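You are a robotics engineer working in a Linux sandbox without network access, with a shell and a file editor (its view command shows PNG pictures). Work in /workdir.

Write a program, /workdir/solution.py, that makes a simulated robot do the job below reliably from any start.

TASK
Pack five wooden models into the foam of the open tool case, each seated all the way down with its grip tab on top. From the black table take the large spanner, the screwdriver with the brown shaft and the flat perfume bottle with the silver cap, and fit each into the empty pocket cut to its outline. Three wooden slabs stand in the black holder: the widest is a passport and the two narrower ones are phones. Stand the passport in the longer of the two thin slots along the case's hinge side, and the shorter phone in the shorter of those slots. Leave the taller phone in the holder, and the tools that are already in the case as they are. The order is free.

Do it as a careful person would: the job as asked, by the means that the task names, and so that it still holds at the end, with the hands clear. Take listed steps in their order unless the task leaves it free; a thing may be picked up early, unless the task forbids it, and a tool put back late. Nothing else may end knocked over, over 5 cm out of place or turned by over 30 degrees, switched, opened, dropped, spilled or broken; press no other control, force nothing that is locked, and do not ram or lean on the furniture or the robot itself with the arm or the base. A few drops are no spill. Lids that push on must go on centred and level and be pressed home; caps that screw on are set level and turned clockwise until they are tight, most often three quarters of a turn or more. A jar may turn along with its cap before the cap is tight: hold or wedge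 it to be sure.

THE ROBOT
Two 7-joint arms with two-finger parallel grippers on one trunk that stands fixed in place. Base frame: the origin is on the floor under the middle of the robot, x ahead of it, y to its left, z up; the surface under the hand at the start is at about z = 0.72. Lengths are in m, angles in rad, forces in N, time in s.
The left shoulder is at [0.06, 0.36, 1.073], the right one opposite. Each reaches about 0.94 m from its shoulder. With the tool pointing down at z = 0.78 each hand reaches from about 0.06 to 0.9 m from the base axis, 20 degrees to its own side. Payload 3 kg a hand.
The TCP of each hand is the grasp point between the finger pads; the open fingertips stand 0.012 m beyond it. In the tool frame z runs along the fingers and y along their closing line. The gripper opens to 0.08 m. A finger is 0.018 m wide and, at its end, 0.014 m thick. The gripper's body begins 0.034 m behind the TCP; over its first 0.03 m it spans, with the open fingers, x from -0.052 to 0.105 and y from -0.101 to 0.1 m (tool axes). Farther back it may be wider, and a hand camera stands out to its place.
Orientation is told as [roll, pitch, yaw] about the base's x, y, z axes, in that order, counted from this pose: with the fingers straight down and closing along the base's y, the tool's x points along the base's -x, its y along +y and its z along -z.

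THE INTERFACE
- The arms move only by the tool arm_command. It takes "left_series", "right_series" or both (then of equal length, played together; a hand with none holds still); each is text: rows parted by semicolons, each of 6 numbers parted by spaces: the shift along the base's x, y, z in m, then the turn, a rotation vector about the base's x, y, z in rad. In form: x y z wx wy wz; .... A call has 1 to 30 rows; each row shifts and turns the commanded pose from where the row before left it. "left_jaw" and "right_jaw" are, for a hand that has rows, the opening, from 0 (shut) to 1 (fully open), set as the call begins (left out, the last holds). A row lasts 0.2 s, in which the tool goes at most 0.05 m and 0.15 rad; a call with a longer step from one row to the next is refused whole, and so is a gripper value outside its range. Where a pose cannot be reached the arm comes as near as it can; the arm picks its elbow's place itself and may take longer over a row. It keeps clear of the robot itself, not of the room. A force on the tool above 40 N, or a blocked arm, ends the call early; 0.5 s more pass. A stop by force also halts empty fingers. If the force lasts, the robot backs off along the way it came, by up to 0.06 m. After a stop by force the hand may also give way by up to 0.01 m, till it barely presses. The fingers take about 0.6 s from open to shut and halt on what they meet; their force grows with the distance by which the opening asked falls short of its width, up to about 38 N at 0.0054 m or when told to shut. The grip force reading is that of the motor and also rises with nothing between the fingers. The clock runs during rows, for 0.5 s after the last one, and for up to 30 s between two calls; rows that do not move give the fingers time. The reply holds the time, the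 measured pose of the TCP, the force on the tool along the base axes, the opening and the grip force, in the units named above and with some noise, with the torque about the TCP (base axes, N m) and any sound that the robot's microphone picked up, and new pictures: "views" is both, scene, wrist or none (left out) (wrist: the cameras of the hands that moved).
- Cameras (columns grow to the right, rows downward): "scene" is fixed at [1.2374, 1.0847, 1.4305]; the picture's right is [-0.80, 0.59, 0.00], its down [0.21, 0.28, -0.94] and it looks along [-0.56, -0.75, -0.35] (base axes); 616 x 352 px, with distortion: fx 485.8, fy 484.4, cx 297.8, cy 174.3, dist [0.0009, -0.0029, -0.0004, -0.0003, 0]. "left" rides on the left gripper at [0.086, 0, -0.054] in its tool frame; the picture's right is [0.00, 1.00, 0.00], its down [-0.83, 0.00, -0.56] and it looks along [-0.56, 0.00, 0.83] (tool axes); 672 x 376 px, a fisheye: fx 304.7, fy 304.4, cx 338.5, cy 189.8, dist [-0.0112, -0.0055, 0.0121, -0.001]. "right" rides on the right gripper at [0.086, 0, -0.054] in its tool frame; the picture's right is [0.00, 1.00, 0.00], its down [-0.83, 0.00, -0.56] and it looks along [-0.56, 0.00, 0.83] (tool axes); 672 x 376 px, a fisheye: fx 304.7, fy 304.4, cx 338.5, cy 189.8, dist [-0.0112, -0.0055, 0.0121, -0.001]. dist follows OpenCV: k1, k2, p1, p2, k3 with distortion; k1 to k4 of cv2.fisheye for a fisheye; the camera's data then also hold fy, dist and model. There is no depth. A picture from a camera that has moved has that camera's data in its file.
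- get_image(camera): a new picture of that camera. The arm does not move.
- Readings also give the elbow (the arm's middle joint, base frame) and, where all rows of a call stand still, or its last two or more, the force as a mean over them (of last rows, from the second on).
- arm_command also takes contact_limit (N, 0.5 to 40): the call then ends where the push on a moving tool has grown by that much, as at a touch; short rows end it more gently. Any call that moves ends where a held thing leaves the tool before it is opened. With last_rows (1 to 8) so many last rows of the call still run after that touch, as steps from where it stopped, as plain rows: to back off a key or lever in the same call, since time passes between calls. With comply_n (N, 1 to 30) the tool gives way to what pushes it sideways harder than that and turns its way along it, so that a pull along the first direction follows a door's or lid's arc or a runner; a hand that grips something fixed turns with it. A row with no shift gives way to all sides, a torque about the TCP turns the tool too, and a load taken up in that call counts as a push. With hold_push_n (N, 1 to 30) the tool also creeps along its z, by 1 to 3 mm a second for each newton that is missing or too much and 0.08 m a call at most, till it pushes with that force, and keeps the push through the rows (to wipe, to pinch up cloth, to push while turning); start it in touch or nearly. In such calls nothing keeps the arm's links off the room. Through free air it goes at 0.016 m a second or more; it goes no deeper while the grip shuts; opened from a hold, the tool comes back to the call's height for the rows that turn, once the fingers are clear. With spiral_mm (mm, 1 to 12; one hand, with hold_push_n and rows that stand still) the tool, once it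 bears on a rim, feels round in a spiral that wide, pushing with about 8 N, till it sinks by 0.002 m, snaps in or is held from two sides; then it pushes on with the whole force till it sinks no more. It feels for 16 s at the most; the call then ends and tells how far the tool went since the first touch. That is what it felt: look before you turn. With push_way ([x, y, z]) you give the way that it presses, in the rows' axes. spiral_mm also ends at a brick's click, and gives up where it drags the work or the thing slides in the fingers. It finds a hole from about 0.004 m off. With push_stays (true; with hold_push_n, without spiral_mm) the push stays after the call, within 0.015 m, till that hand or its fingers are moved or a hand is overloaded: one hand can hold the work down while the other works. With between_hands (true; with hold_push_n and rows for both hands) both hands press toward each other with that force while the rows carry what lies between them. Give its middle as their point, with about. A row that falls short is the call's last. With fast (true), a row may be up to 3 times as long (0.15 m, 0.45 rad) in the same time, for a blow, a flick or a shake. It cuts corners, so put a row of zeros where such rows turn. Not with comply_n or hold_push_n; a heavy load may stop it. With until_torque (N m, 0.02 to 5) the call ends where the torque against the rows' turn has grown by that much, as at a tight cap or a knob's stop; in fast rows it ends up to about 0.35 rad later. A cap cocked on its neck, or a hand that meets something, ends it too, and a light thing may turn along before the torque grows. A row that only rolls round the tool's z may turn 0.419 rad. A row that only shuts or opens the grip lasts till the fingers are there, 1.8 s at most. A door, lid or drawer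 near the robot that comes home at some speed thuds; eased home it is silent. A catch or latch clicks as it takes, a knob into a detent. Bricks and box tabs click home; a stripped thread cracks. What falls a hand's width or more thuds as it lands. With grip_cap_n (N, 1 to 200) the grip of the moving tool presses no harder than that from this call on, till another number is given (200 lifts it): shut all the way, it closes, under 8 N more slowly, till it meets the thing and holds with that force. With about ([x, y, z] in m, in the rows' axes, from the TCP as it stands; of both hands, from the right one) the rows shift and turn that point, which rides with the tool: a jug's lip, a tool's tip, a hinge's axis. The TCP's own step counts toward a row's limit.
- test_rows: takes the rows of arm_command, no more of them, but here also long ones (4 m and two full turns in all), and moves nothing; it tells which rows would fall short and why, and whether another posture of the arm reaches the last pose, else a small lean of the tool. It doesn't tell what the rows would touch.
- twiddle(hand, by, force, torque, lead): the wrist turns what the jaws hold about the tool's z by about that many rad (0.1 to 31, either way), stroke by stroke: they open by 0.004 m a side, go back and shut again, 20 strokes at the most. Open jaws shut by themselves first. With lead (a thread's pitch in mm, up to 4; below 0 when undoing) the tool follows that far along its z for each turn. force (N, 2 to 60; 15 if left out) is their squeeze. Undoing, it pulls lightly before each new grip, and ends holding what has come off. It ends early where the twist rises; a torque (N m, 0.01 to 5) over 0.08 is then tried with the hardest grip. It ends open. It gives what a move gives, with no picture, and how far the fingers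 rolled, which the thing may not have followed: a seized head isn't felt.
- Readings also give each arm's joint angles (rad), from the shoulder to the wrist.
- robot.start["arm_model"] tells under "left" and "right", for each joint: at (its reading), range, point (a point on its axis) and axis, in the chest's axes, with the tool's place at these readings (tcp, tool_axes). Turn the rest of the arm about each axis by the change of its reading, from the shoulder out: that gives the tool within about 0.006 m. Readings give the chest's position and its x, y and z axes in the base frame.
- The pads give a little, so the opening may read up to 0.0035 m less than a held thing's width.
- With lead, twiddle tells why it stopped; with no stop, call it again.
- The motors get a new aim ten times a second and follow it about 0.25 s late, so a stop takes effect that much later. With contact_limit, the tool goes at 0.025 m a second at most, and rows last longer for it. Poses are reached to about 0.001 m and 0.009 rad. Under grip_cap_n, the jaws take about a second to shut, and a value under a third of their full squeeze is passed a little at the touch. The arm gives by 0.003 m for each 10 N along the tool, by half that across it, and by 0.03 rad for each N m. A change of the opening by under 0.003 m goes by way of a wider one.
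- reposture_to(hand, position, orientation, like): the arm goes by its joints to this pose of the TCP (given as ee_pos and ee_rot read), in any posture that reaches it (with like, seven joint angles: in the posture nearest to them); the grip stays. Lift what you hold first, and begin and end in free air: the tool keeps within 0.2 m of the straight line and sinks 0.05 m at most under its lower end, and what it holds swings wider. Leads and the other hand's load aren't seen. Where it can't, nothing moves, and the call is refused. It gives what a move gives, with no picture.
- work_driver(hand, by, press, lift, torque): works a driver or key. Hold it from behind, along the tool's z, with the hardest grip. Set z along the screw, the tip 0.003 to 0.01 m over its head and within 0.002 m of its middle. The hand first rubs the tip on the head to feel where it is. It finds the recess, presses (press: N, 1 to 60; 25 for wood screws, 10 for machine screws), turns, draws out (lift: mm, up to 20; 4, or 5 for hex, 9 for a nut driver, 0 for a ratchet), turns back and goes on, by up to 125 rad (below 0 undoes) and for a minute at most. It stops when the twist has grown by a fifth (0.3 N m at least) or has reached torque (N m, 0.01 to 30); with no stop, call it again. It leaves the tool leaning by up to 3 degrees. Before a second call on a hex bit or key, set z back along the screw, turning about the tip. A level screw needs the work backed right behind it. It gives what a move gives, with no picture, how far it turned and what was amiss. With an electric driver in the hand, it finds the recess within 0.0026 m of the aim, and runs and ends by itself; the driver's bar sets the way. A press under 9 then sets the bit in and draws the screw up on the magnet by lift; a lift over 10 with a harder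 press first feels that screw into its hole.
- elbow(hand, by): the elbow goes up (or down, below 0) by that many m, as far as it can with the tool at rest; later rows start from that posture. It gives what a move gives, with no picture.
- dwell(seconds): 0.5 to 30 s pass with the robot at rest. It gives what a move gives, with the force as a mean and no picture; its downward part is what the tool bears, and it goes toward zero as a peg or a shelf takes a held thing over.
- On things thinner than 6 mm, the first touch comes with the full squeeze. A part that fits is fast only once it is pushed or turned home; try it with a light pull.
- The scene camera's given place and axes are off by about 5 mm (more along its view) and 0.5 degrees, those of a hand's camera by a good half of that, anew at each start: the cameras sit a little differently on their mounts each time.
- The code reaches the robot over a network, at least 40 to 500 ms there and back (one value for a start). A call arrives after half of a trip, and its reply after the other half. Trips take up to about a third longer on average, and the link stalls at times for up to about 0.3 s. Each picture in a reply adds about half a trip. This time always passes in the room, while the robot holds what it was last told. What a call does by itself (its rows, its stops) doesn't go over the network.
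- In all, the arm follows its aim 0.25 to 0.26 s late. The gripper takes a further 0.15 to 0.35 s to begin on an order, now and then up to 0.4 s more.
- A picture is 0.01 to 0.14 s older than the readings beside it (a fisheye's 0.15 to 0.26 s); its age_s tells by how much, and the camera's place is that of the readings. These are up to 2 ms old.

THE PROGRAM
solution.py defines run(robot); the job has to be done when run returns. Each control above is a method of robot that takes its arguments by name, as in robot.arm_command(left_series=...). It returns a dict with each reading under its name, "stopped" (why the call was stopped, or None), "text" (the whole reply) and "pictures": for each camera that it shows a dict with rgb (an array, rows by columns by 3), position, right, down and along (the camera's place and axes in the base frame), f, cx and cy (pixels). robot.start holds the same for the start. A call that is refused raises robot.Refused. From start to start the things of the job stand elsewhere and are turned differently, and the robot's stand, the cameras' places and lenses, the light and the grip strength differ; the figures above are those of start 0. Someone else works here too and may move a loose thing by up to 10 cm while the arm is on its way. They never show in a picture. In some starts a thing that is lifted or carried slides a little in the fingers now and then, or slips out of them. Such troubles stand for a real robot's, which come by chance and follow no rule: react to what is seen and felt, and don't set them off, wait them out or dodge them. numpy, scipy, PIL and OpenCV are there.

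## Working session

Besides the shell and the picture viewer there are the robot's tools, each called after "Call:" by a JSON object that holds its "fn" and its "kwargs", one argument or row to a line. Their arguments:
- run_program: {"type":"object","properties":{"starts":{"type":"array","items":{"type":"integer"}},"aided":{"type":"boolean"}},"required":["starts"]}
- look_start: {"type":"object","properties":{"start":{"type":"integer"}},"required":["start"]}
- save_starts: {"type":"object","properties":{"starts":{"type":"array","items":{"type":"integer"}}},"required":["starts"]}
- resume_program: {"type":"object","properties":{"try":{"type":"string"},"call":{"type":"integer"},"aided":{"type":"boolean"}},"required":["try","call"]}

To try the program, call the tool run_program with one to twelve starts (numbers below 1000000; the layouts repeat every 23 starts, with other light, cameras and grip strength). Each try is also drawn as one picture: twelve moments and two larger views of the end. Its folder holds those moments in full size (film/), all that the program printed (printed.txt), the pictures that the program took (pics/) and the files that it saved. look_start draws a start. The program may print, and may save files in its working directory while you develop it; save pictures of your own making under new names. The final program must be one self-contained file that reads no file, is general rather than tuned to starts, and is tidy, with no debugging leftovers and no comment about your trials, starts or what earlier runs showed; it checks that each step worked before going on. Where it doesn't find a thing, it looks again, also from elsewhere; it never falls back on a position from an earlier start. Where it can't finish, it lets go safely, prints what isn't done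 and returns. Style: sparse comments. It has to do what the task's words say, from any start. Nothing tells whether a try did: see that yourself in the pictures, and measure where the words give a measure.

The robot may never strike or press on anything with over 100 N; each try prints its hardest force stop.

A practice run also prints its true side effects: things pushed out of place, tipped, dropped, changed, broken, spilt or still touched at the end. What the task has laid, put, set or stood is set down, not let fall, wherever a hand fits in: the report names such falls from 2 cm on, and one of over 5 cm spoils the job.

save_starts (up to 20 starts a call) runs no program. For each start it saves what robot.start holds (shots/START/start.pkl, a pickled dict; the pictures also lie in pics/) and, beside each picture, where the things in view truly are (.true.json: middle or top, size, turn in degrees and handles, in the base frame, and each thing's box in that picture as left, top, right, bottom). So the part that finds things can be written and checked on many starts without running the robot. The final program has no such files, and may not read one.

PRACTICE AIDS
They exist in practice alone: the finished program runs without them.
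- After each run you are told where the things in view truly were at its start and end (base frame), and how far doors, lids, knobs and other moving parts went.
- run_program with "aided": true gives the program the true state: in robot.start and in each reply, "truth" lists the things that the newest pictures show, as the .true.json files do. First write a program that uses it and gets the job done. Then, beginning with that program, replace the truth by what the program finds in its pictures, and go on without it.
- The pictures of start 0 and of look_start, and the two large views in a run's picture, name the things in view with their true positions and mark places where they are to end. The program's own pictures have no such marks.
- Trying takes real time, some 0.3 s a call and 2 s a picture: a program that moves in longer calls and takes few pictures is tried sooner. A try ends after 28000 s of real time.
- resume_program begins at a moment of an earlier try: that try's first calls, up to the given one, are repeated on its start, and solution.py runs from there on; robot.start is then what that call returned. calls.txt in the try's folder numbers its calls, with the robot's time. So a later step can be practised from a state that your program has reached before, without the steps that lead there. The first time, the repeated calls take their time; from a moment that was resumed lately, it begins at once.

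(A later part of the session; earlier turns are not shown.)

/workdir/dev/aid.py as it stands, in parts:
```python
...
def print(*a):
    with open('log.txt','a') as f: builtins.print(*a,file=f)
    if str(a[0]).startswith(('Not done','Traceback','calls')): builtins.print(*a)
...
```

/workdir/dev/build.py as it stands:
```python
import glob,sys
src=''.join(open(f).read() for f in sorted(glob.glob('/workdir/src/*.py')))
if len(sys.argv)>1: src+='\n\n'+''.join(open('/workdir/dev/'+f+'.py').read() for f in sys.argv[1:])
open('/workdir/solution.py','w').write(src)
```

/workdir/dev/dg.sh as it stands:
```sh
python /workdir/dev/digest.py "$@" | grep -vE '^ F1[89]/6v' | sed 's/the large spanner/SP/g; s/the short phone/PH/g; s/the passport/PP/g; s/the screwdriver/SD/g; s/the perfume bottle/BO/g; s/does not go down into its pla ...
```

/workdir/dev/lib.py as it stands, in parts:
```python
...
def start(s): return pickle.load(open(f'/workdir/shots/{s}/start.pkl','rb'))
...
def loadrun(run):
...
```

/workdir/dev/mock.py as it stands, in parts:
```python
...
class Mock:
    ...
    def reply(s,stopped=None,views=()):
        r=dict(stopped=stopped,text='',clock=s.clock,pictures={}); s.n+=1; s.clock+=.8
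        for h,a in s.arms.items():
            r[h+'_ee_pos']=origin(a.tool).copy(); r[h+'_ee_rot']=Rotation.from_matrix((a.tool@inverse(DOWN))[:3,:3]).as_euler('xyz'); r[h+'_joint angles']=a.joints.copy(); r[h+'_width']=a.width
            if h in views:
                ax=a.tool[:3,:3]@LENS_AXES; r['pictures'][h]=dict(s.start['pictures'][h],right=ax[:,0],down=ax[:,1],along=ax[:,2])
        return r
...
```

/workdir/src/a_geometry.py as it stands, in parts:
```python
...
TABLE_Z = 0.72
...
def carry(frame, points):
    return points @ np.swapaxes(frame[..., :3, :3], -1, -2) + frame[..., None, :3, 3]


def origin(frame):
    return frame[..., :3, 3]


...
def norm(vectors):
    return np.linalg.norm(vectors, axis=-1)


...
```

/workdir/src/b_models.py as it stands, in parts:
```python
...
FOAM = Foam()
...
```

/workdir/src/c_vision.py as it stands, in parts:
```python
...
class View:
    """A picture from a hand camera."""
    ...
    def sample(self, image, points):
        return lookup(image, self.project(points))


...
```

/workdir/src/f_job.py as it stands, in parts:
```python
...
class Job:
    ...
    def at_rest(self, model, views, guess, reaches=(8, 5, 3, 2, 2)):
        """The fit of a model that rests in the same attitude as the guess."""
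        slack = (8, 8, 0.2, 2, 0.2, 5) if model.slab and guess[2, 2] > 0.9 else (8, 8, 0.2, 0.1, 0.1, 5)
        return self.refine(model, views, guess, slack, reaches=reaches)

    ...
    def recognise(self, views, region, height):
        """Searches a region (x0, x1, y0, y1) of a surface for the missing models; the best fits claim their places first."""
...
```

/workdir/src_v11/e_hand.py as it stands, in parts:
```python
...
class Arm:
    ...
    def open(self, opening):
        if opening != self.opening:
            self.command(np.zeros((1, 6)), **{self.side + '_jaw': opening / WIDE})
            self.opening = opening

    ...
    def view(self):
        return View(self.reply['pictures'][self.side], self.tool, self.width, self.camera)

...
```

```bash
cd /workdir/dev && export OMP_NUM_THREADS=1 && cat > t27.py <<'EOF'
from lib import *
import re
class R: pass
for run in sys.argv[1:]:
    cams,cases,V,F=loadrun(run)
    r=R(); r.start=start(0); j=Job(r); j.case=cases['left']
    views=F[0][1]
    for h in cams:
        vs=[v for v in V.values() if v.h==h][1:6]
        colours=np.concatenate([view.sample(view.rgb, carry(j.case, FOAM.edges[:, :3])) for view in vs])
        cams[h].green_gain,cams[h].blue_gain=np.median(colours[:, :1] / (colours[:, 1:] + 0.1), 0).tolist()
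    views=[View(v.picture,v.tool,v.reply[v.h+'_width'],v.camera) for v in views]
    x,y,_=origin(j.case); t=time.time()
    j.recognise(views,(x - 0.78, x - 0.05, y - 0.45, y + 0.95), TABLE_Z); dt=time.time()-t
    old={}
    for l in open(glob.glob(f'/workdir/runs/{run}*')[0]+'/log.txt'):
        m=re.match(r'FOUND \d+ \d+ [\d.]+ (.*?) \((.*?)\|(.*?)\)',l)
        if m and m[1].strip() not in old: old[m[1].strip()]=np.array(m[2].split(),float)
    print(run,len(views),'%.0fs'%dt,[round(float(cams[h].green_gain),2) for h in cams],[(round(float(norm(origin(m.pose)*1e3-old[m.name[-8:].strip()])),1),round(j.at_rest(m,views,m.pose).match,2)) if m.pose is not None else None for m in j.models],flush=True)
EOF
(python t27.py 011_start26 011_start27 011_start28 011_start29 011_start30 011_start31 009_start11 009_start12 009_start13 009_start14 > /tmp/a.txt 2>&1 &); python t27.py 011_start33 011_start38 011_start39 011_start40 011_start42 011_start45 009_start18 009_start20 009_start21 009_start9 2>&1; sleep 10; cat /tmp/a.txt
```

```text
011_start33 6 29s [1.11, 1.07] [(0.1, 0.85), (0.1, 0.85), (0.2, 0.86), (0.1, 0.82), (0.1, 0.96), (0.1, 0.87)]
011_start38 6 29s [1.08, 1.05] [(0.1, 0.89), (0.1, 0.87), (0.1, 0.87), (0.0, 0.83), (0.0, 0.84), (0.1, 0.88)]
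011_start39 6 30s [1.06, 1.1] [(0.1, 0.79), (0.0, 0.87), (0.1, 0.85), (0.1, 0.82), (0.1, 0.82), (0.1, 0.88)]
011_start40 6 28s [1.03, 1.02] [(0.1, 0.82), (0.0, 0.76), (0.1, 0.84), (0.0, 0.88), (0.1, 0.94), (0.1, 0.77)]
011_start42 6 27s [1.11, 1.1] [(0.3, 0.76), (0.1, 0.86), (0.1, 0.86), (0.1, 0.78), (0.1, 0.86), (0.1, 0.83)]
011_start45 6 23s [1.07, 1.01] [(0.0, 0.92), (0.0, 0.88), (0.2, 0.86), (0.1, 0.9), (0.1, 0.94), (0.0, 0.94)]
009_start18 6 27s [1.08, 1.06] [(0.1, 0.91), (0.1, 0.91), (0.0, 0.86), (0.1, 0.83), (0.1, 0.96), (0.0, 0.83)]
009_start20 6 25s [1.05, 1.06] [(0.1, 0.87), (0.1, 0.89), (0.1, 0.81), (0.1, 0.88), (0.0, 0.95), (0.1, 0.88)]
009_start21 6 23s [1.03, 1.04] [(0.1, 0.93), (0.0, 0.93), (0.1, 0.91), (0.1, 0.88), (0.1, 0.94), (0.5, 0.93)]
009_start9 6 23s [1.03, 1.04] [(0.1, 0.91), (0.1, 0.91), (0.0, 0.88), (0.1, 0.88), (0.1, 0.9), (0.1, 0.89)]
011_start26 6 29s [1.07, 1.07] [(0.1, 0.89), (0.0, 0.9), (0.0, 0.82), (0.1, 0.79), (0.1, 0.94), (0.2, 0.82)]
011_start27 6 26s [1.03, 1.01] [(0.0, 0.92), (0.0, 0.85), (0.1, 0.84), (0.1, 0.85), (0.1, 0.93), (0.0, 0.86)]
011_start28 6 28s [1.04, 1.06] [(0.1, 0.89), (0.1, 0.81), (0.4, 0.66), (0.1, 0.87), (0.1, 0.92), (0.0, 0.7)]
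011_start29 6 29s [1.03, 1.06] [(0.1, 0.82), (0.2, 0.69), (0.1, 0.71), (0.1, 0.88), (0.0, 0.94), (0.0, 0.78)]
011_start30 6 28s [1.05, 1.0] [(0.0, 0.8), (0.1, 0.81), (0.1, 0.82), (0.1, 0.77), (0.1, 0.92), (0.1, 0.86)]
011_start31 6 24s [1.08, 1.08] [(0.1, 0.91), (0.1, 0.88), (0.0, 0.87), (0.1, 0.87), (0.1, 0.94), (0.2, 0.95)]
009_start11 6 25s [1.09, 1.06] [(0.0, 0.93), (0.1, 0.88), (0.1, 0.87), (0.1, 0.85), (0.1, 0.91), (0.0, 0.9)]
009_start12 6 26s [1.09, 1.06] [(0.0, 0.87), (0.1, 0.81), (0.0, 0.87), (0.0, 0.88), (0.1, 0.9), (0.3, 0.83)]
009_start13 6 24s [1.02, 1.06] [(0.1, 0.91), (0.1, 0.89), (0.1, 0.86), (0.1, 0.77), (0.1, 0.87), (0.2, 0.87)]
009_start14 6 24s [1.12, 1.02] [(0.1, 0.89), (0.1, 0.92), (0.1, 0.83), (0.1, 0.85), (0.1, 0.9), (0.1, 0.83)]
```

```bash
cd /workdir && grep -h SETBACK runs/009*/log.txt runs/011*/log.txt | sed 's/SETBACK [0-9]* //' | cut -c1-60 | sort | uniq -c; grep -l "not where" runs/0{07,08,09,11}*/log.txt; python dev/build.py aid drop && wc -l solution.py
```

```text
      1 stopped in row 13 (right hand): the held thing left the tool
      1 stopped in row 2 (right hand): the held thing left the tool;
      2 stopped in row 7 (left hand): the held thing left the tool; 
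      1 stopped in row 9 (left hand): the held thing left the tool; 
      1 stopped in row 9 (right hand): the held thing left the tool;
      2 the large spanner cannot be carried in this grip
      3 the large spanner is not where it was
      1 the perfume bottle is not where it was
      2 the screwdriver is not where it was
runs/009_start11/log.txt
runs/009_start20/log.txt
runs/011_start30/log.txt
runs/011_start39/log.txt
runs/011_start40/log.txt
1676 solution.pygrep: runs/007*/log.txt: No such file or directory
```

Call:
{"fn": "run_program", "kwargs": {
  "starts": [3,4,5,6,7,8],
  "aided": true
}}

```text
start 3: the program ran to its end; ended at 702 s after 161 calls; force stops 0; side effects: passport was dropped, not set down; picture: runs/012_start3/film.png
truly, at the start (base frame, m): large wooden spanner middle [0.432, 0.201, 0.738], turned -77.0 degrees; large spanner pocket top [0.738, -0.018, 0.912], turned 1.0 degrees; wooden screwdriver middle [0.296, 0.229, 0.746], turned -84.0 degrees; screwdriver pocket top [0.726, 0.055, 0.898], turned 180.0 degrees; wooden passport middle [0.358, -0.113, 0.817], turned -90.0 degrees; passport pocket top [0.664, -0.229, 0.843], turned 0.0 degrees; small wooden phone middle [0.358, -0.256, 0.818], turned -90.0 degrees; wooden perfume bottle middle [0.299, 0.058, 0.744], turned -73.0 degrees; perfume pocket top [0.656, -0.158, 0.904], turned -90.0 degrees; near stay link middle [0.542, -0.316, 1.077], turned to -0.0 degrees (shut 0.0, open 178.0); near stay arm middle [0.538, -0.194, 0.982], turned to -0.0 degrees (shut -4.0, open 175.0); tool case lid middle [0.863, -0.429, 1.197], turned to 93.9 degrees (shut 0.0, open 94.0); near case latch middle [0.683, 0.176, 0.888], turned to 176.0 degrees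 (shut 0.0, open 176.0)
truly, at the end (base frame, m): large wooden spanner middle [0.738, -0.018, 0.931], turned 1.0 degrees; large spanner pocket top [0.738, -0.018, 0.912], turned 1.0 degrees; wooden screwdriver middle [0.727, 0.055, 0.925], turned -180.0 degrees; screwdriver pocket top [0.726, 0.055, 0.898], turned 180.0 degrees; wooden passport middle [0.461, -0.18, 0.767], turned -90.0 degrees; small wooden phone middle [0.241, -0.104, 0.725], turned -85.0 degrees; wooden perfume bottle middle [0.657, -0.153, 0.928], turned 92.0 degrees; perfume pocket top [0.656, -0.158, 0.904], turned -90.0 degrees; near stay link middle [0.542, -0.316, 1.077], turned to -0.0 degrees (shut 0.0, open 178.0)
truly, parts that move: near stay link turns from 0 (shut) to 178 (open) degrees: -0 at the start, -0 to -0 on the way, -0 at the end; near stay arm turns from -4 (shut) to 175 (open) degrees: -0 at the start, -0 to -0 on the way, -0 at the end; tool case lid turns from 0 (shut) to 94 (open) degrees: 93.9 at the start, 93.9 to 93.9 on the way, 93.9 at the end; near case latch turns from 0 (shut) to 176 (open) degrees: 176 at the start, 176 to 176 on the way, 176 at the end; far case latch turns from 0 (shut) to 176 (open) degrees: 176 at the start, 176 to 176 on the way, 176 at the end
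Not done: the passport is not packed (no grip serves to move the passport).
Not done: the short phone is not packed (no grip serves to move the short phone).
calls 161 pictures 64 cpu 1058 clock 702.1 wall 1966 per call/s/pic [1.06 0.52 1.62]

start 4: the program ran to its end; ended at 664 s after 195 calls; force stops 0; side effects: passport was dropped, not set down; screwdriver was dropped, not set down; picture: runs/012_start4/film.png
truly, at the start (base frame, m): large wooden spanner middle [0.469, -0.088, 0.738], turned -93.0 degrees; large spanner pocket top [0.738, -0.118, 0.912], turned 1.0 degrees; wooden screwdriver middle [0.303, 0.278, 0.746], turned 165.0 degrees; screwdriver pocket top [0.726, -0.045, 0.898], turned 180.0 degrees; wooden passport middle [0.358, -0.212, 0.817], turned -90.0 degrees; passport pocket top [0.664, -0.329, 0.843], turned 0.0 degrees; small wooden phone middle [0.358, -0.356, 0.818], turned -90.0 degrees; phone pocket top [0.771, -0.328, 0.818], turned 0.0 degrees; wooden perfume bottle middle [0.299, -0.041, 0.744], turned -73.0 degrees; perfume pocket top [0.657, -0.258, 0.904], turned -90.0 degrees; near stay link middle [0.542, -0.416, 1.077], turned to -0.0 degrees (shut 0.0, open 178.0); near stay arm middle [0.538, -0.294, 0.982], turned to -0.0 degrees (shut -4.0, open 175.0); near case latch middle [0.683, 0.076, 0.888], turned to 176.0 degrees (shut 0.0, open 176.0); large wooden phone middle [0.386, -0.356, 0.832], turned -90.0 degrees; slotted holder middle [0.37, -0.28, 0.759], turned -90.0 degrees; wooden torch middle [0.993, -0.044, 0.921], turned 180.0 degrees
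truly, at the end (base frame, m): large wooden spanner middle [0.738, -0.117, 0.931], turned 1.0 degrees; large spanner pocket top [0.738, -0.118, 0.912], turned 1.0 degrees; wooden screwdriver middle [0.727, -0.046, 0.925], turned 180.0 degrees; screwdriver pocket top [0.726, -0.045, 0.898], turned 180.0 degrees; wooden passport middle [0.663, -0.328, 0.917], turned 0.0 degrees; small wooden phone middle [0.772, -0.329, 0.893], turned 0.0 degrees; wooden perfume bottle middle [0.657, -0.255, 0.928], turned 92.0 degrees; perfume pocket top [0.657, -0.258, 0.904], turned -90.0 degrees; near stay link middle [0.542, -0.416, 1.077], turned to -0.0 degrees (shut 0.0, open 178.0); near stay arm middle [0.538, -0.294, 0.982], turned to -0.0 degrees (shut -4.0, open 175.0); large wooden phone middle [0.386, -0.356, 0.832], turned -90.0 degrees
truly, parts that move: near stay link turns from 0 (shut) to 178 (open) degrees: -0 at the start, -0 to -0 on the way, -0 at the end; near stay arm turns from -4 (shut) to 175 (open) degrees: -0 at the start, -0 to -0 on the way, -0 at the end; near case latch turns from 0 (shut) to 176 (open) degrees: 176 at the start, 176 to 176 on the way, 176 at the end; tool case lid turns from 0 (shut) to 94 (open) degrees: 93.9 at the start, 93.9 to 93.9 on the way, 93.9 at the end; far case latch turns from 0 (shut) to 176 (open) degrees: 176 at the start, 176 to 176 on the way, 176 at the end
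calls 195 pictures 74 cpu 187 clock 664.0 wall 991 per call/s/pic [0.77 0.6  1.92]

start 5: the program ran to its end; ended at 1600 s after 406 calls; force stops 0; side effects: screwdriver was dropped, not set down; spanner case was dropped, not set down; picture: runs/012_start5/film.png
truly, at the start (base frame, m): large wooden spanner middle [0.434, 0.134, 0.738], turned 13.0 degrees; large spanner pocket top [0.788, -0.068, 0.912], turned 1.0 degrees; wooden screwdriver middle [0.353, 0.34, 0.746], turned 154.0 degrees; screwdriver pocket top [0.776, 0.005, 0.898], turned 180.0 degrees; wooden passport middle [0.408, -0.162, 0.817], turned -90.0 degrees; small wooden phone middle [0.408, -0.306, 0.818], turned -90.0 degrees; wooden perfume bottle middle [0.349, 0.009, 0.744], turned -73.0 degrees; perfume pocket top [0.707, -0.208, 0.904], turned -90.0 degrees; near stay link middle [0.592, -0.366, 1.077], turned to -0.0 degrees (shut 0.0, open 178.0); near stay arm middle [0.588, -0.244, 0.982], turned to -0.0 degrees (shut -4.0, open 175.0); large wooden phone middle [0.436, -0.306, 0.832], turned -90.0 degrees; near case latch middle [0.733, 0.126, 0.888], turned to 176.0 degrees (shut 0.0, open 176.0); tool case lid middle [0.913, -0.479, 1.197], turned to 93.9 degrees (shut 0.0, open 94.0); slotted holder middle [0.42, -0.23, 0.759], turned -90.0 degrees
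truly, at the end (base frame, m): large wooden spanner middle [0.789, -0.067, 0.931], turned 1.0 degrees; large spanner pocket top [0.788, -0.068, 0.912], turned 1.0 degrees; wooden screwdriver middle [0.776, 0.005, 0.925], turned 180.0 degrees; screwdriver pocket top [0.776, 0.005, 0.898], turned 180.0 degrees; wooden passport middle [0.64, -0.334, 0.952], turned -10.0 degrees; small wooden phone middle [0.408, -0.306, 0.818], turned -90.0 degrees; wooden perfume bottle middle [0.706, -0.204, 0.928], turned 91.0 degrees; large wooden phone middle [0.436, -0.306, 0.832], turned -90.0 degrees; slotted holder middle [0.42, -0.23, 0.759], turned -90.0 degrees; near stay arm middle [0.588, -0.244, 0.982], turned to -0.0 degrees (shut -4.0, open 175.0); near stay link middle [0.592, -0.366, 1.077], turned to -0.0 degrees (shut 0.0, open 178.0)
truly, parts that move: near stay link turns from 0 (shut) to 178 (open) degrees: -0 at the start, -0 to -0 on the way, -0 at the end; near stay arm turns from -4 (shut) to 175 (open) degrees: -0 at the start, -0 to -0 on the way, -0 at the end; near case latch turns from 0 (shut) to 176 (open) degrees: 176 at the start, 176 to 176 on the way, 176 at the end; tool case lid turns from 0 (shut) to 94 (open) degrees: 93.9 at the start, 93.9 to 93.9 on the way, 93.9 at the end
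calls 406 pictures 160 cpu 509 clock 1600.1 wall 2272 per call/s/pic [0.87 0.59 1.67]

start 6: the program ran to its end; ended at 864 s after 217 calls; force stops 0; side effects: spanner case was dropped, not set down; passport was dropped, not set down; screwdriver was dropped, not set down; picture: runs/012_start6/film.png
truly, at the start (base frame, m): large wooden spanner middle [0.303, 0.245, 0.738], turned -81.0 degrees; large spanner pocket top [0.788, -0.068, 0.912], turned 1.0 degrees; wooden screwdriver middle [0.498, 0.485, 0.746], turned 179.0 degrees; screwdriver pocket top [0.776, 0.005, 0.898], turned 180.0 degrees; wooden passport middle [0.408, -0.162, 0.817], turned -90.0 degrees; small wooden phone middle [0.408, -0.306, 0.818], turned -90.0 degrees; wooden perfume bottle middle [0.349, 0.009, 0.744], turned -73.0 degrees; perfume pocket top [0.707, -0.208, 0.904], turned -90.0 degrees; near stay link middle [0.592, -0.366, 1.077], turned to -0.0 degrees (shut 0.0, open 178.0); near stay arm middle [0.588, -0.244, 0.982], turned to -0.0 degrees (shut -4.0, open 175.0); near case latch middle [0.733, 0.126, 0.888], turned to 176.0 degrees (shut 0.0, open 176.0); large wooden phone middle [0.436, -0.306, 0.832], turned -90.0 degrees
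truly, at the end (base frame, m): large wooden spanner middle [0.436, -0.011, 0.737], turned -51.0 degrees; large spanner pocket top [0.788, -0.068, 0.912], turned 1.0 degrees; wooden screwdriver middle [0.776, 0.005, 0.925], turned 180.0 degrees; screwdriver pocket top [0.776, 0.005, 0.898], turned -180.0 degrees; wooden passport middle [0.546, -0.176, 0.726], turned -44.0 degrees; small wooden phone middle [0.821, -0.277, 0.893], turned 0.0 degrees; wooden perfume bottle middle [0.707, -0.203, 0.928], turned 91.0 degrees; perfume pocket top [0.707, -0.208, 0.904], turned -90.0 degrees; near stay link middle [0.592, -0.366, 1.077], turned to -0.0 degrees (shut 0.0, open 178.0)
truly, parts that move: near stay link turns from 0 (shut) to 178 (open) degrees: -0 at the start, -0 to -0 on the way, -0 at the end; near stay arm turns from -4 (shut) to 175 (open) degrees: -0 at the start, -0 to -0 on the way, -0 at the end; near case latch turns from 0 (shut) to 176 (open) degrees: 176 at the start, 176 to 176 on the way, 176 at the end; tool case lid turns from 0 (shut) to 94 (open) degrees: 93.9 at the start, 93.9 to 93.9 on the way, 93.9 at the end
Not done: the passport is not packed (no grip serves to move the passport).
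Not done: the large spanner is not packed (no grip serves to move the large spanner).
calls 217 pictures 84 cpu 344 clock 863.5 wall 1346 per call/s/pic [0.97 0.54 1.67]

start 7: the program ran to its end; ended at 703 s after 179 calls; force stops 0; side effects: screwdriver was dropped, not set down; perfume was dropped, not set down; spanner case was dropped, not set down; picture: runs/012_start7/film.png
truly, at the start (base frame, m): large wooden spanner middle [0.446, 0.196, 0.738], turned 120.0 degrees; large spanner pocket top [0.788, -0.118, 0.912], turned 1.0 degrees; wooden screwdriver middle [0.504, 0.444, 0.746], turned 25.0 degrees; screwdriver pocket top [0.776, -0.045, 0.898], turned 180.0 degrees; wooden passport middle [0.408, -0.212, 0.817], turned -90.0 degrees; small wooden phone middle [0.408, -0.356, 0.818], turned -90.0 degrees; wooden perfume bottle middle [0.349, -0.041, 0.744], turned -73.0 degrees; perfume pocket top [0.707, -0.258, 0.904], turned -90.0 degrees; near stay link middle [0.592, -0.416, 1.077], turned to -0.0 degrees (shut 0.0, open 178.0); near stay arm middle [0.588, -0.294, 0.982], turned to -0.0 degrees (shut -4.0, open 175.0); near case latch middle [0.733, 0.076, 0.888], turned to 176.0 degrees (shut 0.0, open 176.0); large wooden phone middle [0.436, -0.356, 0.832], turned -90.0 degrees; slotted holder middle [0.42, -0.28, 0.759], turned -90.0 degrees
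truly, at the end (base frame, m): large wooden spanner middle [0.788, -0.117, 0.931], turned 1.0 degrees; large spanner pocket top [0.788, -0.118, 0.912], turned 1.0 degrees; wooden screwdriver middle [0.652, 0.193, 0.74], turned 79.0 degrees; screwdriver pocket top [0.776, -0.045, 0.898], turned -180.0 degrees; wooden passport middle [0.69, -0.39, 0.953], turned 2.0 degrees; small wooden phone middle [0.822, -0.328, 0.893], turned 179.0 degrees; wooden perfume bottle middle [0.707, -0.254, 0.928], turned 92.0 degrees; perfume pocket top [0.707, -0.258, 0.904], turned -90.0 degrees; near stay link middle [0.592, -0.416, 1.077], turned to -0.0 degrees (shut 0.0, open 178.0); near stay arm middle [0.588, -0.294, 0.982], turned to -0.0 degrees (shut -4.0, open 175.0)
truly, parts that move: near stay link turns from 0 (shut) to 178 (open) degrees: -0 at the start, -0 to -0 on the way, -0 at the end; near stay arm turns from -4 (shut) to 175 (open) degrees: -0 at the start, -0 to -0 on the way, -0 at the end; near case latch turns from 0 (shut) to 176 (open) degrees: 176 at the start, 176 to 176 on the way, 176 at the end; tool case lid turns from 0 (shut) to 94 (open) degrees: 93.9 at the start, 93.9 to 93.9 on the way, 93.9 at the end
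Not done: the passport is not packed (no grip serves to move the passport).
Not done: the screwdriver is not packed (no grip serves to move the screwdriver).
calls 179 pictures 70 cpu 278 clock 702.8 wall 1100 per call/s/pic [0.9  0.54 1.83]

start 8: the program ran to its end; ended at 1041 s after 322 calls; force stops 0; side effects: passport was dropped, not set down; small phone was dropped, not set down; spanner case was dropped, not set down; picture: runs/012_start8/film.png
truly, at the start (base frame, m): large wooden spanner middle [0.442, 0.117, 0.738], turned -70.0 degrees; large spanner pocket top [0.738, -0.118, 0.912], turned 1.0 degrees; wooden screwdriver middle [0.315, 0.314, 0.746], turned -166.0 degrees; screwdriver pocket top [0.726, -0.045, 0.898], turned 180.0 degrees; wooden passport middle [0.358, -0.212, 0.817], turned -90.0 degrees; small wooden phone middle [0.358, -0.356, 0.818], turned -90.0 degrees; wooden perfume bottle middle [0.299, -0.041, 0.744], turned -73.0 degrees; perfume pocket top [0.657, -0.258, 0.904], turned -90.0 degrees; near stay link middle [0.542, -0.416, 1.077], turned to -0.0 degrees (shut 0.0, open 178.0); near stay arm middle [0.538, -0.294, 0.982], turned to -0.0 degrees (shut -4.0, open 175.0); large wooden phone middle [0.386, -0.356, 0.832], turned -90.0 degrees; slotted holder middle [0.37, -0.28, 0.759], turned -90.0 degrees; perfume bottle cap middle [0.298, -0.078, 0.732], turned 71.0 degrees; near case latch middle [0.683, 0.076, 0.888], turned to 176.0 degrees (shut 0.0, open 176.0)
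truly, at the end (base frame, m): large wooden spanner middle [0.739, -0.118, 0.931], turned 0.0 degrees; large spanner pocket top [0.738, -0.118, 0.912], turned 1.0 degrees; wooden screwdriver middle [0.725, -0.046, 0.925], turned -180.0 degrees; screwdriver pocket top [0.726, -0.045, 0.898], turned -180.0 degrees; wooden passport middle [0.665, -0.328, 0.917], turned 0.0 degrees; small wooden phone middle [0.356, -0.212, 0.818], turned 91.0 degrees; wooden perfume bottle middle [0.657, -0.253, 0.928], turned 91.0 degrees; near stay arm middle [0.538, -0.294, 0.982], turned to -0.0 degrees (shut -4.0, open 175.0); large wooden phone middle [0.385, -0.356, 0.832], turned -89.0 degrees; slotted holder middle [0.367, -0.28, 0.759], turned -89.0 degrees; near stay link middle [0.542, -0.416, 1.077], turned to -0.0 degrees (shut 0.0, open 178.0); perfume bottle cap middle [0.657, -0.29, 0.916], turned 90.0 degrees
truly, parts that move: near stay link turns from 0 (shut) to 178 (open) degrees: -0 at the start, -0 to -0 on the way, -0 at the end; near stay arm turns from -4 (shut) to 175 (open) degrees: -0 at the start, -0 to -0 on the way, -0 at the end; near case latch turns from 0 (shut) to 176 (open) degrees: 176 at the start, 176 to 176 on the way, 176 at the end; tool case lid turns from 0 (shut) to 94 (open) degrees: 93.9 at the start, 93.9 to 93.9 on the way, 93.9 at the end; far case latch turns from 0 (shut) to 176 (open) degrees: 176 at the start, 176 to 176 on the way, 176 at the end
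Not done: the short phone is not packed (the left arm fell short).
calls 322 pictures 111 cpu 359 clock 1040.7 wall 1615 per call/s/pic [0.76 0.62 1.83]
```

```bash
cd /workdir; N=60 W=200 sh dev/dg.sh runs/012_start8 runs/012_start5 | head -130
```

```text
(no output)
```

```bash
cd /workdir && cat dev/digest.py; grep -n -B3 -A12 "left the tool" runs/011_start39/log.txt | cut -c1-220 | head -90
```

```text
import sys,re,glob
for run in sys.argv[1:]:
  for d in sorted(glob.glob(f'/workdir/runs/{run}*')):
    print('\n==',d.split('/')[-1],end=' '); last=None
    for l in open(d+'/log.txt'):
        if l.startswith('FOUND'):
            m=re.match(r'FOUND (\d+) (\d+) (\S+) (.{8}) (\(.*?\)|None) \[(.*?)\] ?(.*)',l)
            sc=max(map(float,m[6].split(','))) if m[6] else 0
            e=re.search(r'\[(.*)\]',m[7]); err=max(abs(float(x)) for x in e[1].split()) if e else 0
            if last!=m[1]: print(f'\n F{m[1]}/{m[2]}v@{m[3]}',end=' '); last=m[1]
            print(m[4][-5:],'NONE' if m[5]=='None' else '',sc,'e%.0f'%err if err>2.5 else '',end=';')
        elif l.startswith('PLAN'):
            m=re.match(r'PLAN (\d+) (.*) (left|right) (w\d+) yaw (\S+) tilt (\S+) \((\S+) .* t (\S+) cpu (\S+)',l)
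            print(f'\n P{m[1]} {m[2][-6:]} {m[3][0]} {m[4]} {m[6]}'+(' stage' if float(m[7])<-340 else '')+f' t{float(m[8]):.0f}'+(f' cpu{m[9]}' if int(m[9])>12 else ''),end='')
        elif l.startswith('SETBACK'): print(' !'+l[8:].strip()[:70],end='')
        elif l.startswith('   SOUND'): print(' thud' if 'thud' in l else ' sound',end='')
        elif l.startswith('   STOP') and 'left the' not in l: print(' '+l.strip()[:60],end='')
        elif l.startswith('   feel'):
            v=l.split()
            if abs(float(v[5]))>3 or v[2]!='True': print(f' feel{v[1]}:{v[2][0]}{v[5]}',end='')
        elif l.startswith(('Not done','calls')): print('\n '+l.strip()[:130].split(' per ')[0],end='')
print()
12-   shut 27 0.0065 31.9 [1.0, 0.3, -0.6]
13-  fit 28 e bottle (298.9 -41.8 719.6|-0.0 -0.9 -91.8) m 0.84 n 168 moved 0.2 0.0 -0.6 -0.9 0.1 0.0 true-est [ 0.  -0.5  0.8] yaw -44.0 tilt 90
14-   SOUND 29 ['heard: thud, thud']
15:   STOP 30 stopped in row 2 (right hand): the held thing left the tool; the commanded pose is now the [0.3327, 0.5586, 1.2213] [0.3015, -0.0311, 1.0337]
16:SETBACK 30 stopped in row 2 (right hand): the held thing left the tool; the commanded pose is now the measured 
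17-PLAN 31 perfume bottle right w7 yaw 180 tilt 20 (-205.8 -77.1 -24.0|0.0 0.0 -90.0) t 117.5 cpu 2
18-  fit 33 e bottle (304.0 -34.4 719.6|-0.0 -0.9 -105.0) m 0.28 n 219 moved 5.1 7.5 0.0 0.0 -0.0 -13.2 true-est [ 5.8 24.   0.8] yaw -87.0 tilt 90
19-  fit 33 e bottle (305.1 -30.0 719.4|-0.3 2.3 -104.9) m 0.28 n 210 moved 1.0 4.4 -0.2 3.2 -0.6 0.1 true-est [ 5.1 20.9  1.1] yaw -87.0 tilt 90
20-  fit 33 e bottle (300.7 -45.8 719.7|-0.1 -0.9 -105.3) m 0.24 n 232 moved 2.1 6.0 0.0 0.0 0.0 -13.5 true-est [ 9.2 35.4  0.7] yaw -87.0 tilt 90
21-  fit 33 e bottle (301.0 -44.1 719.3|-0.2 1.0 -105.4) m 0.24 n 225 moved 0.3 1.7 -0.5 1.8 -0.4 -0.2 true-est [ 9.  34.5  1.1] yaw -87.0 tilt 90
22-  fit 33 e bottle (305.7 -28.3 719.4|-0.0 -0.9 -104.6) m 0.27 n 212 moved 6.5 3.5 0.0 -0.0 -0.0 -12.8 true-est [ 4.2 17.9  1. ] yaw -87.0 tilt 90
23-  fit 33 e bottle (306.4 -25.3 719.2|-0.1 2.4 -104.9) m 0.31 n 204 moved 0.7 3.0 -0.2 3.2 -0.7 -0.3 true-est [ 3.8 16.2  1.2] yaw -87.0 tilt 90
24-  fit 33 e bottle (302.2 -67.2 719.9|-0.1 -0.9 -95.6) m 0.11 n 171 moved 3.9 -5.4 0.0 0.0 0.0 -3.8 true-est [ 7.7 56.9  0.5] yaw -87.0 tilt 90
25-  fit 33 e bottle (306.6 -19.6 719.2|-0.0 -0.9 -91.7) m 0.18 n 205 moved 7.1 2.3 -0.0 -0.0 -0.0 0.0 true-est [3.3 9.2 1.2] yaw -87.0 tilt 90
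26-  fit 33 e bottle (300.3 -13.0 719.2|0.0 0.9 90.4) m 0.12 n 168 moved 0.7 7.2 -0.0 -0.0 -0.0 2.2 true-est [9.7 2.6 1.2] yaw -87.0 tilt 90
27-SETBACK 33 the perfume bottle is not where it was
28-FOUND 36 2 0.72 e bottle (310.6 -11.0 720.0|0.0 -0.0 -105.4) [0.96, 0.67, 0.77, 0.23, 0.77, 0.25, 0.34, 0.2, 0.38, 0.35, 0.33, 0.4, 0.37, 0.43, 0.2, 0.35, 0.39, 0.36, 0.32, 0.13, 0.28, 0.35, 0.25, 0.3, 0.22, 0.24, 0.7
```

```bash
cd /workdir && N=60 W=200 sh dev/dg.sh 012_start8 012_start5 | head -90; for s in 30 31 39; do echo == $s; grep -E "STOP|SOUND|PLAN|shut" runs/011_start$s/log.txt | sed 's/the commanded pose.*the \[/[/' | cut -c1-130; done
```

```text
== 012_start8 
 P18 bottle r w7 20 t75 !29 DROP at [ 0.58 -0.2 1.06] 
 F35/3v@0.93 ottle 0.82 ;
 P35 bottle r w7 20 t148
 P51 ssport r w7 20 t183 !59 DROP at [ 0.36 -0.21 1.06] 
 F65/3v@0.72 sport 0.82 ;
 P65 ssport r w7 20 t222
 P80 phone l w41 -20 stage t264 cpu13 feel95:T54.4
 P103 phone r w7 20 t333 !114 DROP at [ 0.36 -0.21 1.09] 
 F120/3v@0.72 phone 0.98 ;
 P120 phone l w71 80 stage t379 cpu18
 P139 phone l w71 70 stage t450 cpu14 !148 the left arm fell short
 P157 phone l w71 80 stage t509 cpu14 !167 the left arm fell short
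 P176 driver r w7 10 t569 !188 DROP at [0.65 0.08 1.08] 
 F196/3v@0.93 river 0.8 ;
 P196 driver r w51 70 stage t630
 P214 driver r w7 10 t700
 P231 panner l w7 20 t742 !243 DROP at [0.44 0.12 0.9 ] 
 F250/3v@0.72 anner 0.94 ;
 P250 panner r w7 10 t798
 P269 phone l w71 80 stage t850 cpu16 feel285:T54.4 feel291:T54.4 feel297:T54.3
 P304 phone r w7 20 t933 !305 the left arm fell short
 P305 phone r w7 -0 t941 !306 the left arm fell short
 P306 phone r w7 5 t949 !307 the left arm fell short
 P307 phone r w7 20 t956 !308 the left arm fell short !309 the left arm fell short
 P309 phone r w41 15 t965 !310 the left arm fell short
 P310 phone r w7 -0 t972 !311 the left arm fell short
 P311 phone r w7 5 t980 !312 the left arm fell short
 P312 phone r w41 35 t987 !313 the left arm fell short
 P313 phone r w7 20 t994 !314 the left arm fell short !315 the left arm fell short
 P315 phone r w7 25 t1003 !316 the left arm fell short
 P316 phone r w41 -15 t1011 !317 the left arm fell short
 P317 phone r w41 15 t1018 !318 the left arm fell short
 P318 phone r w7 -0 t1026 !319 the left arm fell short
 P319 phone r w7 5 t1032 !320 the left arm fell short !321 the left arm fell short !322 the left arm fell short
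 Not done: PH is not packed (the left arm fell short).
 calls 322 pictures 111 cpu 359 clock 1040.7 wall 1615
== 012_start5 
 P18 bottle r w7 20 t79 !29 DROP at [0.35 0.02 1. ] 
 F37/3v@0.72 ottle 0.9 ;
 P37 bottle r w7 20 t158
 P53 ssport r w7 5 t201 !62 DROP at [ 0.64 -0.25 1.18] 
 F68/3v@0.93 sport 0.82 ; !68 NO PLAN passport (-258.3 -136.3 9.4|78.4 -4.5 -9.0) cpu 12
 P68 phone r w41 5 t247 !78 the fingers missed PH
 F82/3v@0.72 phone 0.8 ;phone 0.75 ;
 P82 phone r w41 5 t311 !90 the fingers missed PH
 F94/3v@0.72 phone 0.73 ;phone 0.63 ;
 P94 phone r w41 5 t363 !103 the fingers missed PH
 F107/3v@0.72 phone 0.73 ;phone 0.65 ;
 P107 phone r w41 5 t414 !115 the fingers missed PH
 F119/3v@0.72 phone 0.72 ;phone 0.69 ;
 P119 phone r w41 5 t465 !128 the fingers missed PH
 P128 driver r w7 30 t500 !137 DROP at [0.61 0.17 1.11] 
 F143/3v@0.72 phone 0.81 ;river NONE 0.34 ;phone 0.72 ;
 F147/3v@0.72 river NONE 0 ;
 F150/3v@0.72 river 0.86 ;
 P150 driver l w51 -40 stage t592
 P167 driver l w7 30 t655
 P185 panner r w7 5 t700 !194 DROP at [0.43 0.13 0.97] 
 F202/3v@0.72 anner 0.9 ;
 P202 panner r w7 5 t758 !220 NO PLAN passport (-257.2 -136.9 9.1|78.4 -4.5 -9.0) cpu 19
 P220 phone r w41 5 t812 !230 the fingers missed PH
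 F234/3v@0.72 phone 0.78 ;phone 0.73 ;
 P234 phone r w41 5 t878 !243 the fingers missed PH
 F247/3v@0.72 phone 0.82 ;phone 0.81 ;
 P247 phone r w41 5 t931 !256 the fingers missed PH
 F260/3v@0.72 phone 0.8 ;phone 0.76 ;
 P260 phone r w41 5 t980 !269 the fingers missed PH
 F273/3v@0.72 phone 0.75 ;phone 0.73 ;
 P273 phone r w41 5 t1037 !281 the fingers missed PH !283 NO PLAN passport (-257.2 -136.6 9.1|78.4 -4.5 -9.0) cpu 22
 F286/3v@0.72 phone 0.85 ;phone 0.81 ;
 P286 phone r w41 5 t1116 !296 the fingers missed PH
 F300/3v@0.72 phone 0.75 ;phone 0.74 ;
 P300 phone r w41 5 t1165 !309 the fingers missed PH
 F313/3v@0.72 phone 0.78 ;phone 0.76 ;
 P313 phone r w41 5 t1220 !321 the fingers missed PH
 F325/3v@0.72 phone 0.75 ;phone 0.75 ;
 P325 phone r w41 5 t1273 !334 the fingers missed PH
 F338/3v@0.72 phone 0.73 ;phone 0.68 ;
 P338 phone r w41 5 t1328 !347 the fingers missed PH !349 NO PLAN passport (-257.5 -136.7 9.1|78.4 -4.5 -9.0) cpu 14
 F352/3v@0.72 phone 0.81 ;phone 0.74 ;
 P352 phone r w41 5 t1402 !361 the fingers missed PH
 F365/3v@0.72 phone 0.84 ;phone 0.8 ;
 P365 phone r w41 5 t1447 !373 the fingers missed PH
 F377/3v@0.72 phone 0.82 ;phone 0.74 ;
 P377 phone r w41 5 t1490 !385 the fingers missed PH
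 F389/3v@0.72 phone 0.69 ;phone 0.7 ;
 P389 phone r w41 5 t1532 !397 the fingers missed PH
 F401/3v@0.72 phone 0.83 ;phone 0.76 ;
== 30
PLAN 19 perfume bottle right w7 yaw 180 tilt 20 (-205.8 -77.1 -24.0|0.0 0.0 -90.0) t 73.0 cpu 2
   shut 28 0.0067 27.9 [0.2, -0.5, -0.1]
   STOP 30 stopped in row 9 (right hand): the held thing left the tool; [0.3298, 0.5628, 1.2177] [0.3517, -0.0291, 0.8665]
PLAN 31 perfume bottle right w7 yaw 180 tilt 20 (-205.8 -77.1 -24.0|0.0 0.0 -90.0) t 115.2 cpu 2
   shut 39 0.0068 27.9 [-0.3, -0.4, -0.4]
PLAN 49 passport right w7 yaw 0 tilt 5 (-198.2 -151.5 -85.0|0.0 0.0 180.0) t 153.0 cpu 3
   shut 57 0.0068 27.6 [-0.4, 0.2, -0.2]
PLAN 67 short phone left w41 yaw 270 tilt -20 (-501.2 -34.6 -184.8|-0.0 0.0 89.8) t 192.7 cpu 42
   shut 75 0.0415 28.1 [0.6, -0.4, 0.0]
   STOP 77 stopped in row 7 (left hand): the held thing left the tool; the commanded pose is now the  [0.4046, -0.3559, 0.9659] [0
PLAN 78 short phone left w41 yaw 270 tilt -20 (-501.2 -34.6 -184.8|-0.0 0.0 89.8) t 252.4 cpu 44
   shut 85 0.0415 28.0 [0.5, 0.4, -0.2]
PLAN 95 short phone right w7 yaw 0 tilt 10 (-91.9 -150.9 -110.0|0.0 0.0 180.0) t 320.1 cpu 3
   shut 102 0.0067 27.9 [0.8, -1.0, 0.0]
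PLAN 113 screwdriver left w7 yaw 0 tilt 35 (-137.0 131.3 -30.0|0.0 0.0 180.0) t 366.8 cpu 2
   shut 123 0.0068 28.1 [0.1, -0.1, -0.5]
   STOP 125 stopped in row 9 (left hand): the held thing left the tool; the commanded pose is now the  [0.4497, 0.4204, 0.8796] [0
PLAN 126 screwdriver left w7 yaw 0 tilt 35 (-137.0 131.3 -30.0|0.0 0.0 180.0) t 397.1 cpu 2
PLAN 131 screwdriver left w51 yaw 90 tilt -40 (-529.9 259.9 -208.0|0.0 0.0 -30.0) t 415.4 cpu 6
   shut 138 0.0516 28.2 [0.4, -0.3, 0.0]
PLAN 149 screwdriver right w7 yaw 0 tilt 25 (-137.0 131.3 -30.0|0.0 0.0 180.0) t 467.6 cpu 2
   shut 157 0.0067 27.9 [-0.5, 0.1, -0.4]
PLAN 168 large spanner right w7 yaw 0 tilt -5 (-124.4 58.9 -16.0|0.0 0.0 0.6) t 512.7 cpu 3
   shut 175 0.0067 28.4 [0.6, 0.6, 1.2]
   STOP 177 stopped in row 13 (right hand): the held thing left the tool; the commanded pose is now th [0.3292, 0.5593, 1.2228] [0
   SOUND 177 ['heard: thud']
PLAN 178 large spanner right w7 yaw 0 tilt -5 (-124.4 58.9 -16.0|0.0 0.0 0.6) t 539.1 cpu 3
PLAN 184 large spanner right w7 yaw 0 tilt -5 (-124.4 58.9 -16.0|0.0 0.0 0.6) t 566.0 cpu 3
   shut 193 0.0065 28.1 [-0.3, -0.3, -0.6]
== 31
PLAN 18 perfume bottle right w7 yaw 180 tilt 20 (-205.8 -77.1 -24.0|0.0 0.0 -90.0) t 74.5 cpu 2
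   shut 27 0.0072 25.7 [1.0, -0.1, 0.1]
PLAN 35 passport right w7 yaw 0 tilt 20 (-198.2 -151.5 -85.0|0.0 0.0 0.0) t 130.7 cpu 2
   shut 41 0.0068 26.0 [-0.7, 0.4, -0.3]
PLAN 51 short phone left w41 yaw 270 tilt -20 (-502.9 -34.5 -184.4|0.0 0.0 89.7) t 172.1 cpu 7
   shut 60 0.0415 26.5 [-0.1, 0.4, -0.2]
   STOP 62 stopped in row 7 (left hand): the held thing left the tool; the commanded pose is now the  [0.3566, -0.356, 0.9725] [0.
PLAN 63 short phone left w41 yaw 270 tilt -20 (-502.9 -34.5 -184.4|0.0 0.0 89.7) t 208.5 cpu 9
   shut 68 0.0417 26.0 [-0.2, 0.3, 0.0]
PLAN 78 short phone right w7 yaw 0 tilt 15 (-91.9 -150.9 -110.0|0.0 0.0 180.0) t 254.7 cpu 3
   shut 87 0.0065 25.6 [-0.3, 0.2, 0.3]
PLAN 95 screwdriver right w7 yaw 0 tilt 10 (-137.0 131.3 -30.0|0.0 0.0 180.0) t 302.6 cpu 2
   shut 101 0.0067 25.7 [-0.2, 1.2, -0.4]
PLAN 111 large spanner right w7 yaw 180 tilt 15 (-124.4 58.9 -16.0|0.0 0.0 0.6) t 347.0 cpu 2
   shut 118 0.0067 25.9 [0.3, -1.2, 1.0]
== 39
PLAN 18 perfume bottle right w7 yaw 180 tilt 20 (-205.8 -77.1 -24.0|0.0 0.0 -90.0) t 72.7 cpu 2
   shut 27 0.0065 31.9 [1.0, 0.3, -0.6]
   SOUND 29 ['heard: thud, thud']
   STOP 30 stopped in row 2 (right hand): the held thing left the tool; [0.3327, 0.5586, 1.2213] [0.3015, -0.0311, 1.0337]
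PLAN 31 perfume bottle right w7 yaw 180 tilt 20 (-205.8 -77.1 -24.0|0.0 0.0 -90.0) t 117.5 cpu 2
PLAN 36 perfume bottle right w7 yaw 180 tilt 20 (-205.8 -77.1 -24.0|0.0 0.0 -90.0) t 137.5 cpu 2
   shut 41 0.007 32.3 [-0.3, 0.3, -0.2]
PLAN 49 passport right w7 yaw 0 tilt 20 (-198.2 -151.5 -85.0|0.0 0.0 -0.0) t 175.8 cpu 3
   shut 56 0.0067 31.7 [-0.7, 0.2, 0.4]
PLAN 66 short phone left w41 yaw 270 tilt -20 (-503.3 -37.3 -183.9|0.0 0.0 90.7) t 218.0 cpu 8
   shut 75 0.0414 32.3 [0.3, 0.0, 0.7]
PLAN 85 short phone right w7 yaw 0 tilt 20 (-91.9 -150.9 -110.0|0.0 0.0 180.0) t 268.3 cpu 3
   shut 91 0.0065 32.0 [-0.6, -0.7, -0.3]
PLAN 101 screwdriver left w7 yaw 0 tilt 25 (-137.0 131.3 -30.0|0.0 0.0 180.0) t 312.2 cpu 2
   shut 108 0.0069 31.8 [-0.4, 0.7, -0.4]
PLAN 119 large spanner right w7 yaw 0 tilt -0 (-124.4 58.9 -16.0|0.0 0.0 0.6) t 358.2 cpu 3
   shut 126 0.0069 31.7 [0.2, -0.5, -0.1]
```

```bash
cd /workdir && awk '/^PLAN 68 short/,/^PLAN 94/' runs/012_start5/log.txt | cut -c1-220 | head -50; grep -nE "^(7[0-9])[ :.]" runs/012_start5/calls.txt | cut -c1-200
```

```text
PLAN 68 short phone right w41 yaw 90 tilt 5 (-91.9 -150.9 -110.0|0.0 0.0 180.0) t 246.6 cpu 5
   call 70 reposture_to
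  fit 72 rt phone (408.0 -306.0 744.0|0.1 0.0 88.7) m 0.98 n 42 moved 1.6 0.3 -0.0 -0.0 -0.2 -0.6 true-est [-0.1 -0.  -0.3] yaw -90.0 tilt 0
   shut 75 0.0414 23.4 [0.1, 0.1, 0.5]
  fit 76 rt phone (408.1 -306.0 744.0|0.1 0.1 88.7) m 0.00 n 0 moved 0.0 0.0 0.0 0.0 0.0 0.0 true-est [-0.2 -0.   0.7] yaw -90.0 tilt 0
SETBACK 78 the fingers missed the short phone
FOUND 82 3 0.72 rt phone (407.7 -306.7 743.8|0.1 0.1 89.9) [0.78, 0.31, 0.36, 0.28, 0.41, 0.8, 0.79, 0.46, 0.42, 0.41, 0.43, 0.44, 0.44, 0.41, 0.44, 0.42, 0.44, 0.45] true-est [ 0.3  0.5 -0.1] yaw -90.0 tilt 0
FOUND 82 3 0.72 ll phone (435.6 -307.5 743.8|0.1 0.1 89.1) [0.75, 0.31, 0.3, 0.49, 0.17, 0.75, 0.75, 0.33, 0.36] true-est [ 0.2  1.4 -0.1] yaw -90.0 tilt 0
PLAN 82 short phone right w41 yaw 90 tilt 5 (-91.9 -150.9 -110.0|0.0 0.0 180.0) t 311.4 cpu 4
  fit 84 rt phone (408.7 -306.0 743.8|-0.2 0.1 88.5) m 0.98 n 42 moved 1.0 0.7 -0.0 0.0 -0.2 -1.5 true-est [-0.4 -0.1 -0.1] yaw -90.0 tilt 0
   shut 87 0.042 23.5 [0.0, 0.8, -0.1]
  fit 88 rt phone (408.7 -306.0 743.8|-0.2 0.1 88.5) m 0.00 n 0 moved 0.0 0.0 0.0 0.0 0.0 0.0 true-est [-0.4  0.9  0.9] yaw -90.0 tilt 0
SETBACK 90 the fingers missed the short phone
FOUND 94 3 0.72 rt phone (408.0 -306.7 743.9|-0.2 0.0 90.1) [0.73, 0.29, 0.25, 0.33, 0.41, 0.72, 0.72, 0.71, 0.41, 0.44, 0.3, 0.43, 0.35, 0.44, 0.45, 0.33, 0.35, 0.45] true-est [ 0.2  0.7 -0.2] yaw -90.0 tilt 0
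FOUND 94 3 0.72 ll phone (435.6 -308.3 743.6|0.3 0.3 89.0) [0.58, 0.31, 0.28, 0.2, 0.4, 0.63, 0.63, 0.26, 0.33] true-est [-0.   1.9  0.1] yaw -90.0 tilt 0
PLAN 94 short phone right w41 yaw 90 tilt 5 (-91.9 -150.9 -110.0|0.0 0.0 180.0) t 362.6 cpu 4
70:70 276.1 s reposture_to
71:71 277.4 s arm_command
72:72 284.0 s arm_command
73:73 285.5 s arm_command
74:74 287.5 s arm_command
75:75 289.2 s arm_command
76:76 290.1 s arm_command
77:77 291.4 s arm_command
78:78 292.9 s arm_command
79:79 298.6 s arm_command
```

```bash
cd /workdir && awk '/^PLAN 120/,/^PLAN 176/' runs/012_start8/log.txt | grep -v "^  fit" | cut -c1-220 | head -50;  awk '/^PLAN 269/,/^PLAN 307/' runs/012_start8/log.txt | grep -v "^  fit" | cut -c1-220 | head -50;
```

```text
PLAN 120 short phone left w71 yaw 270 tilt 80 (-530.0 185.7 -203.2|-90.0 0.0 0.0) t 379.4 cpu 18
   shut 129 0.0705 33.4 [-0.8, 0.7, 0.2]
   feel 137 True 0.5 -0.1 -1.3 -0.3 -0.3 0.0 [0.2, 0.2, -1.5]
PLAN 139 short phone left w71 yaw 270 tilt 70 (-504.8 -39.0 -183.5|0.0 -0.0 -89.2) t 449.8 cpu 14
   call 141 reposture_to
   shut 145 0.0706 32.7 [-0.7, 0.6, 0.2]
SETBACK 148 the left arm fell short
   feel 155 True 0.0 0.5 0.4 0.2 0.0 0.1 [0.1, -0.4, 0.7]
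PLAN 157 short phone left w71 yaw 270 tilt 80 (-504.8 -39.0 -183.5|0.0 -0.0 -89.2) t 508.6 cpu 14
   call 159 reposture_to
   shut 164 0.0707 33.4 [0.8, 0.6, 0.2]
SETBACK 167 the left arm fell short
   feel 174 True 0.4 -0.5 0.0 0.1 -0.2 -0.1 [0.4, 0.0, 2.0]
PLAN 176 screwdriver right w7 yaw 0 tilt 10 (-137.0 131.3 -30.0|0.0 0.0 180.0) t 568.6 cpu 4
PLAN 269 short phone left w71 yaw 270 tilt 80 (-503.5 -38.8 -183.7|0.0 -0.0 -89.2) t 849.9 cpu 16
   shut 277 0.0707 33.5 [0.2, -0.3, -0.3]
   feel 285 True 1.0 -0.7 54.4 -0.1 -0.2 -0.2 [1.2, -0.4, 0.1]
   feel 291 True 0.1 -0.2 54.4 0.1 -0.3 -0.1 [0.4, 0.3, 0.9]
   feel 297 True 0.6 -0.5 54.3 0.2 -0.3 0.0 [0.6, 0.4, 0.7]
   feel 302 True -0.5 -0.6 -0.5 0.2 -0.0 -0.0 [-0.4, -0.5, -0.9]
PLAN 304 short phone right w7 yaw 180 tilt 20 (-91.9 -150.9 -110.0|0.0 0.0 0.0) t 933.0 cpu 6
SETBACK 305 the left arm fell short
PLAN 305 short phone right w7 yaw 180 tilt -0 (-91.9 -150.9 -110.0|0.0 0.0 0.0) t 941.3 cpu 6
SETBACK 306 the left arm fell short
PLAN 306 short phone right w7 yaw 0 tilt 5 (-91.9 -150.9 -110.0|0.0 0.0 180.0) t 948.9 cpu 6
SETBACK 307 the left arm fell short
PLAN 307 short phone right w7 yaw 180 tilt 20 (-91.9 -150.9 -110.0|0.0 0.0 0.0) t 956.1 cpu 5
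```

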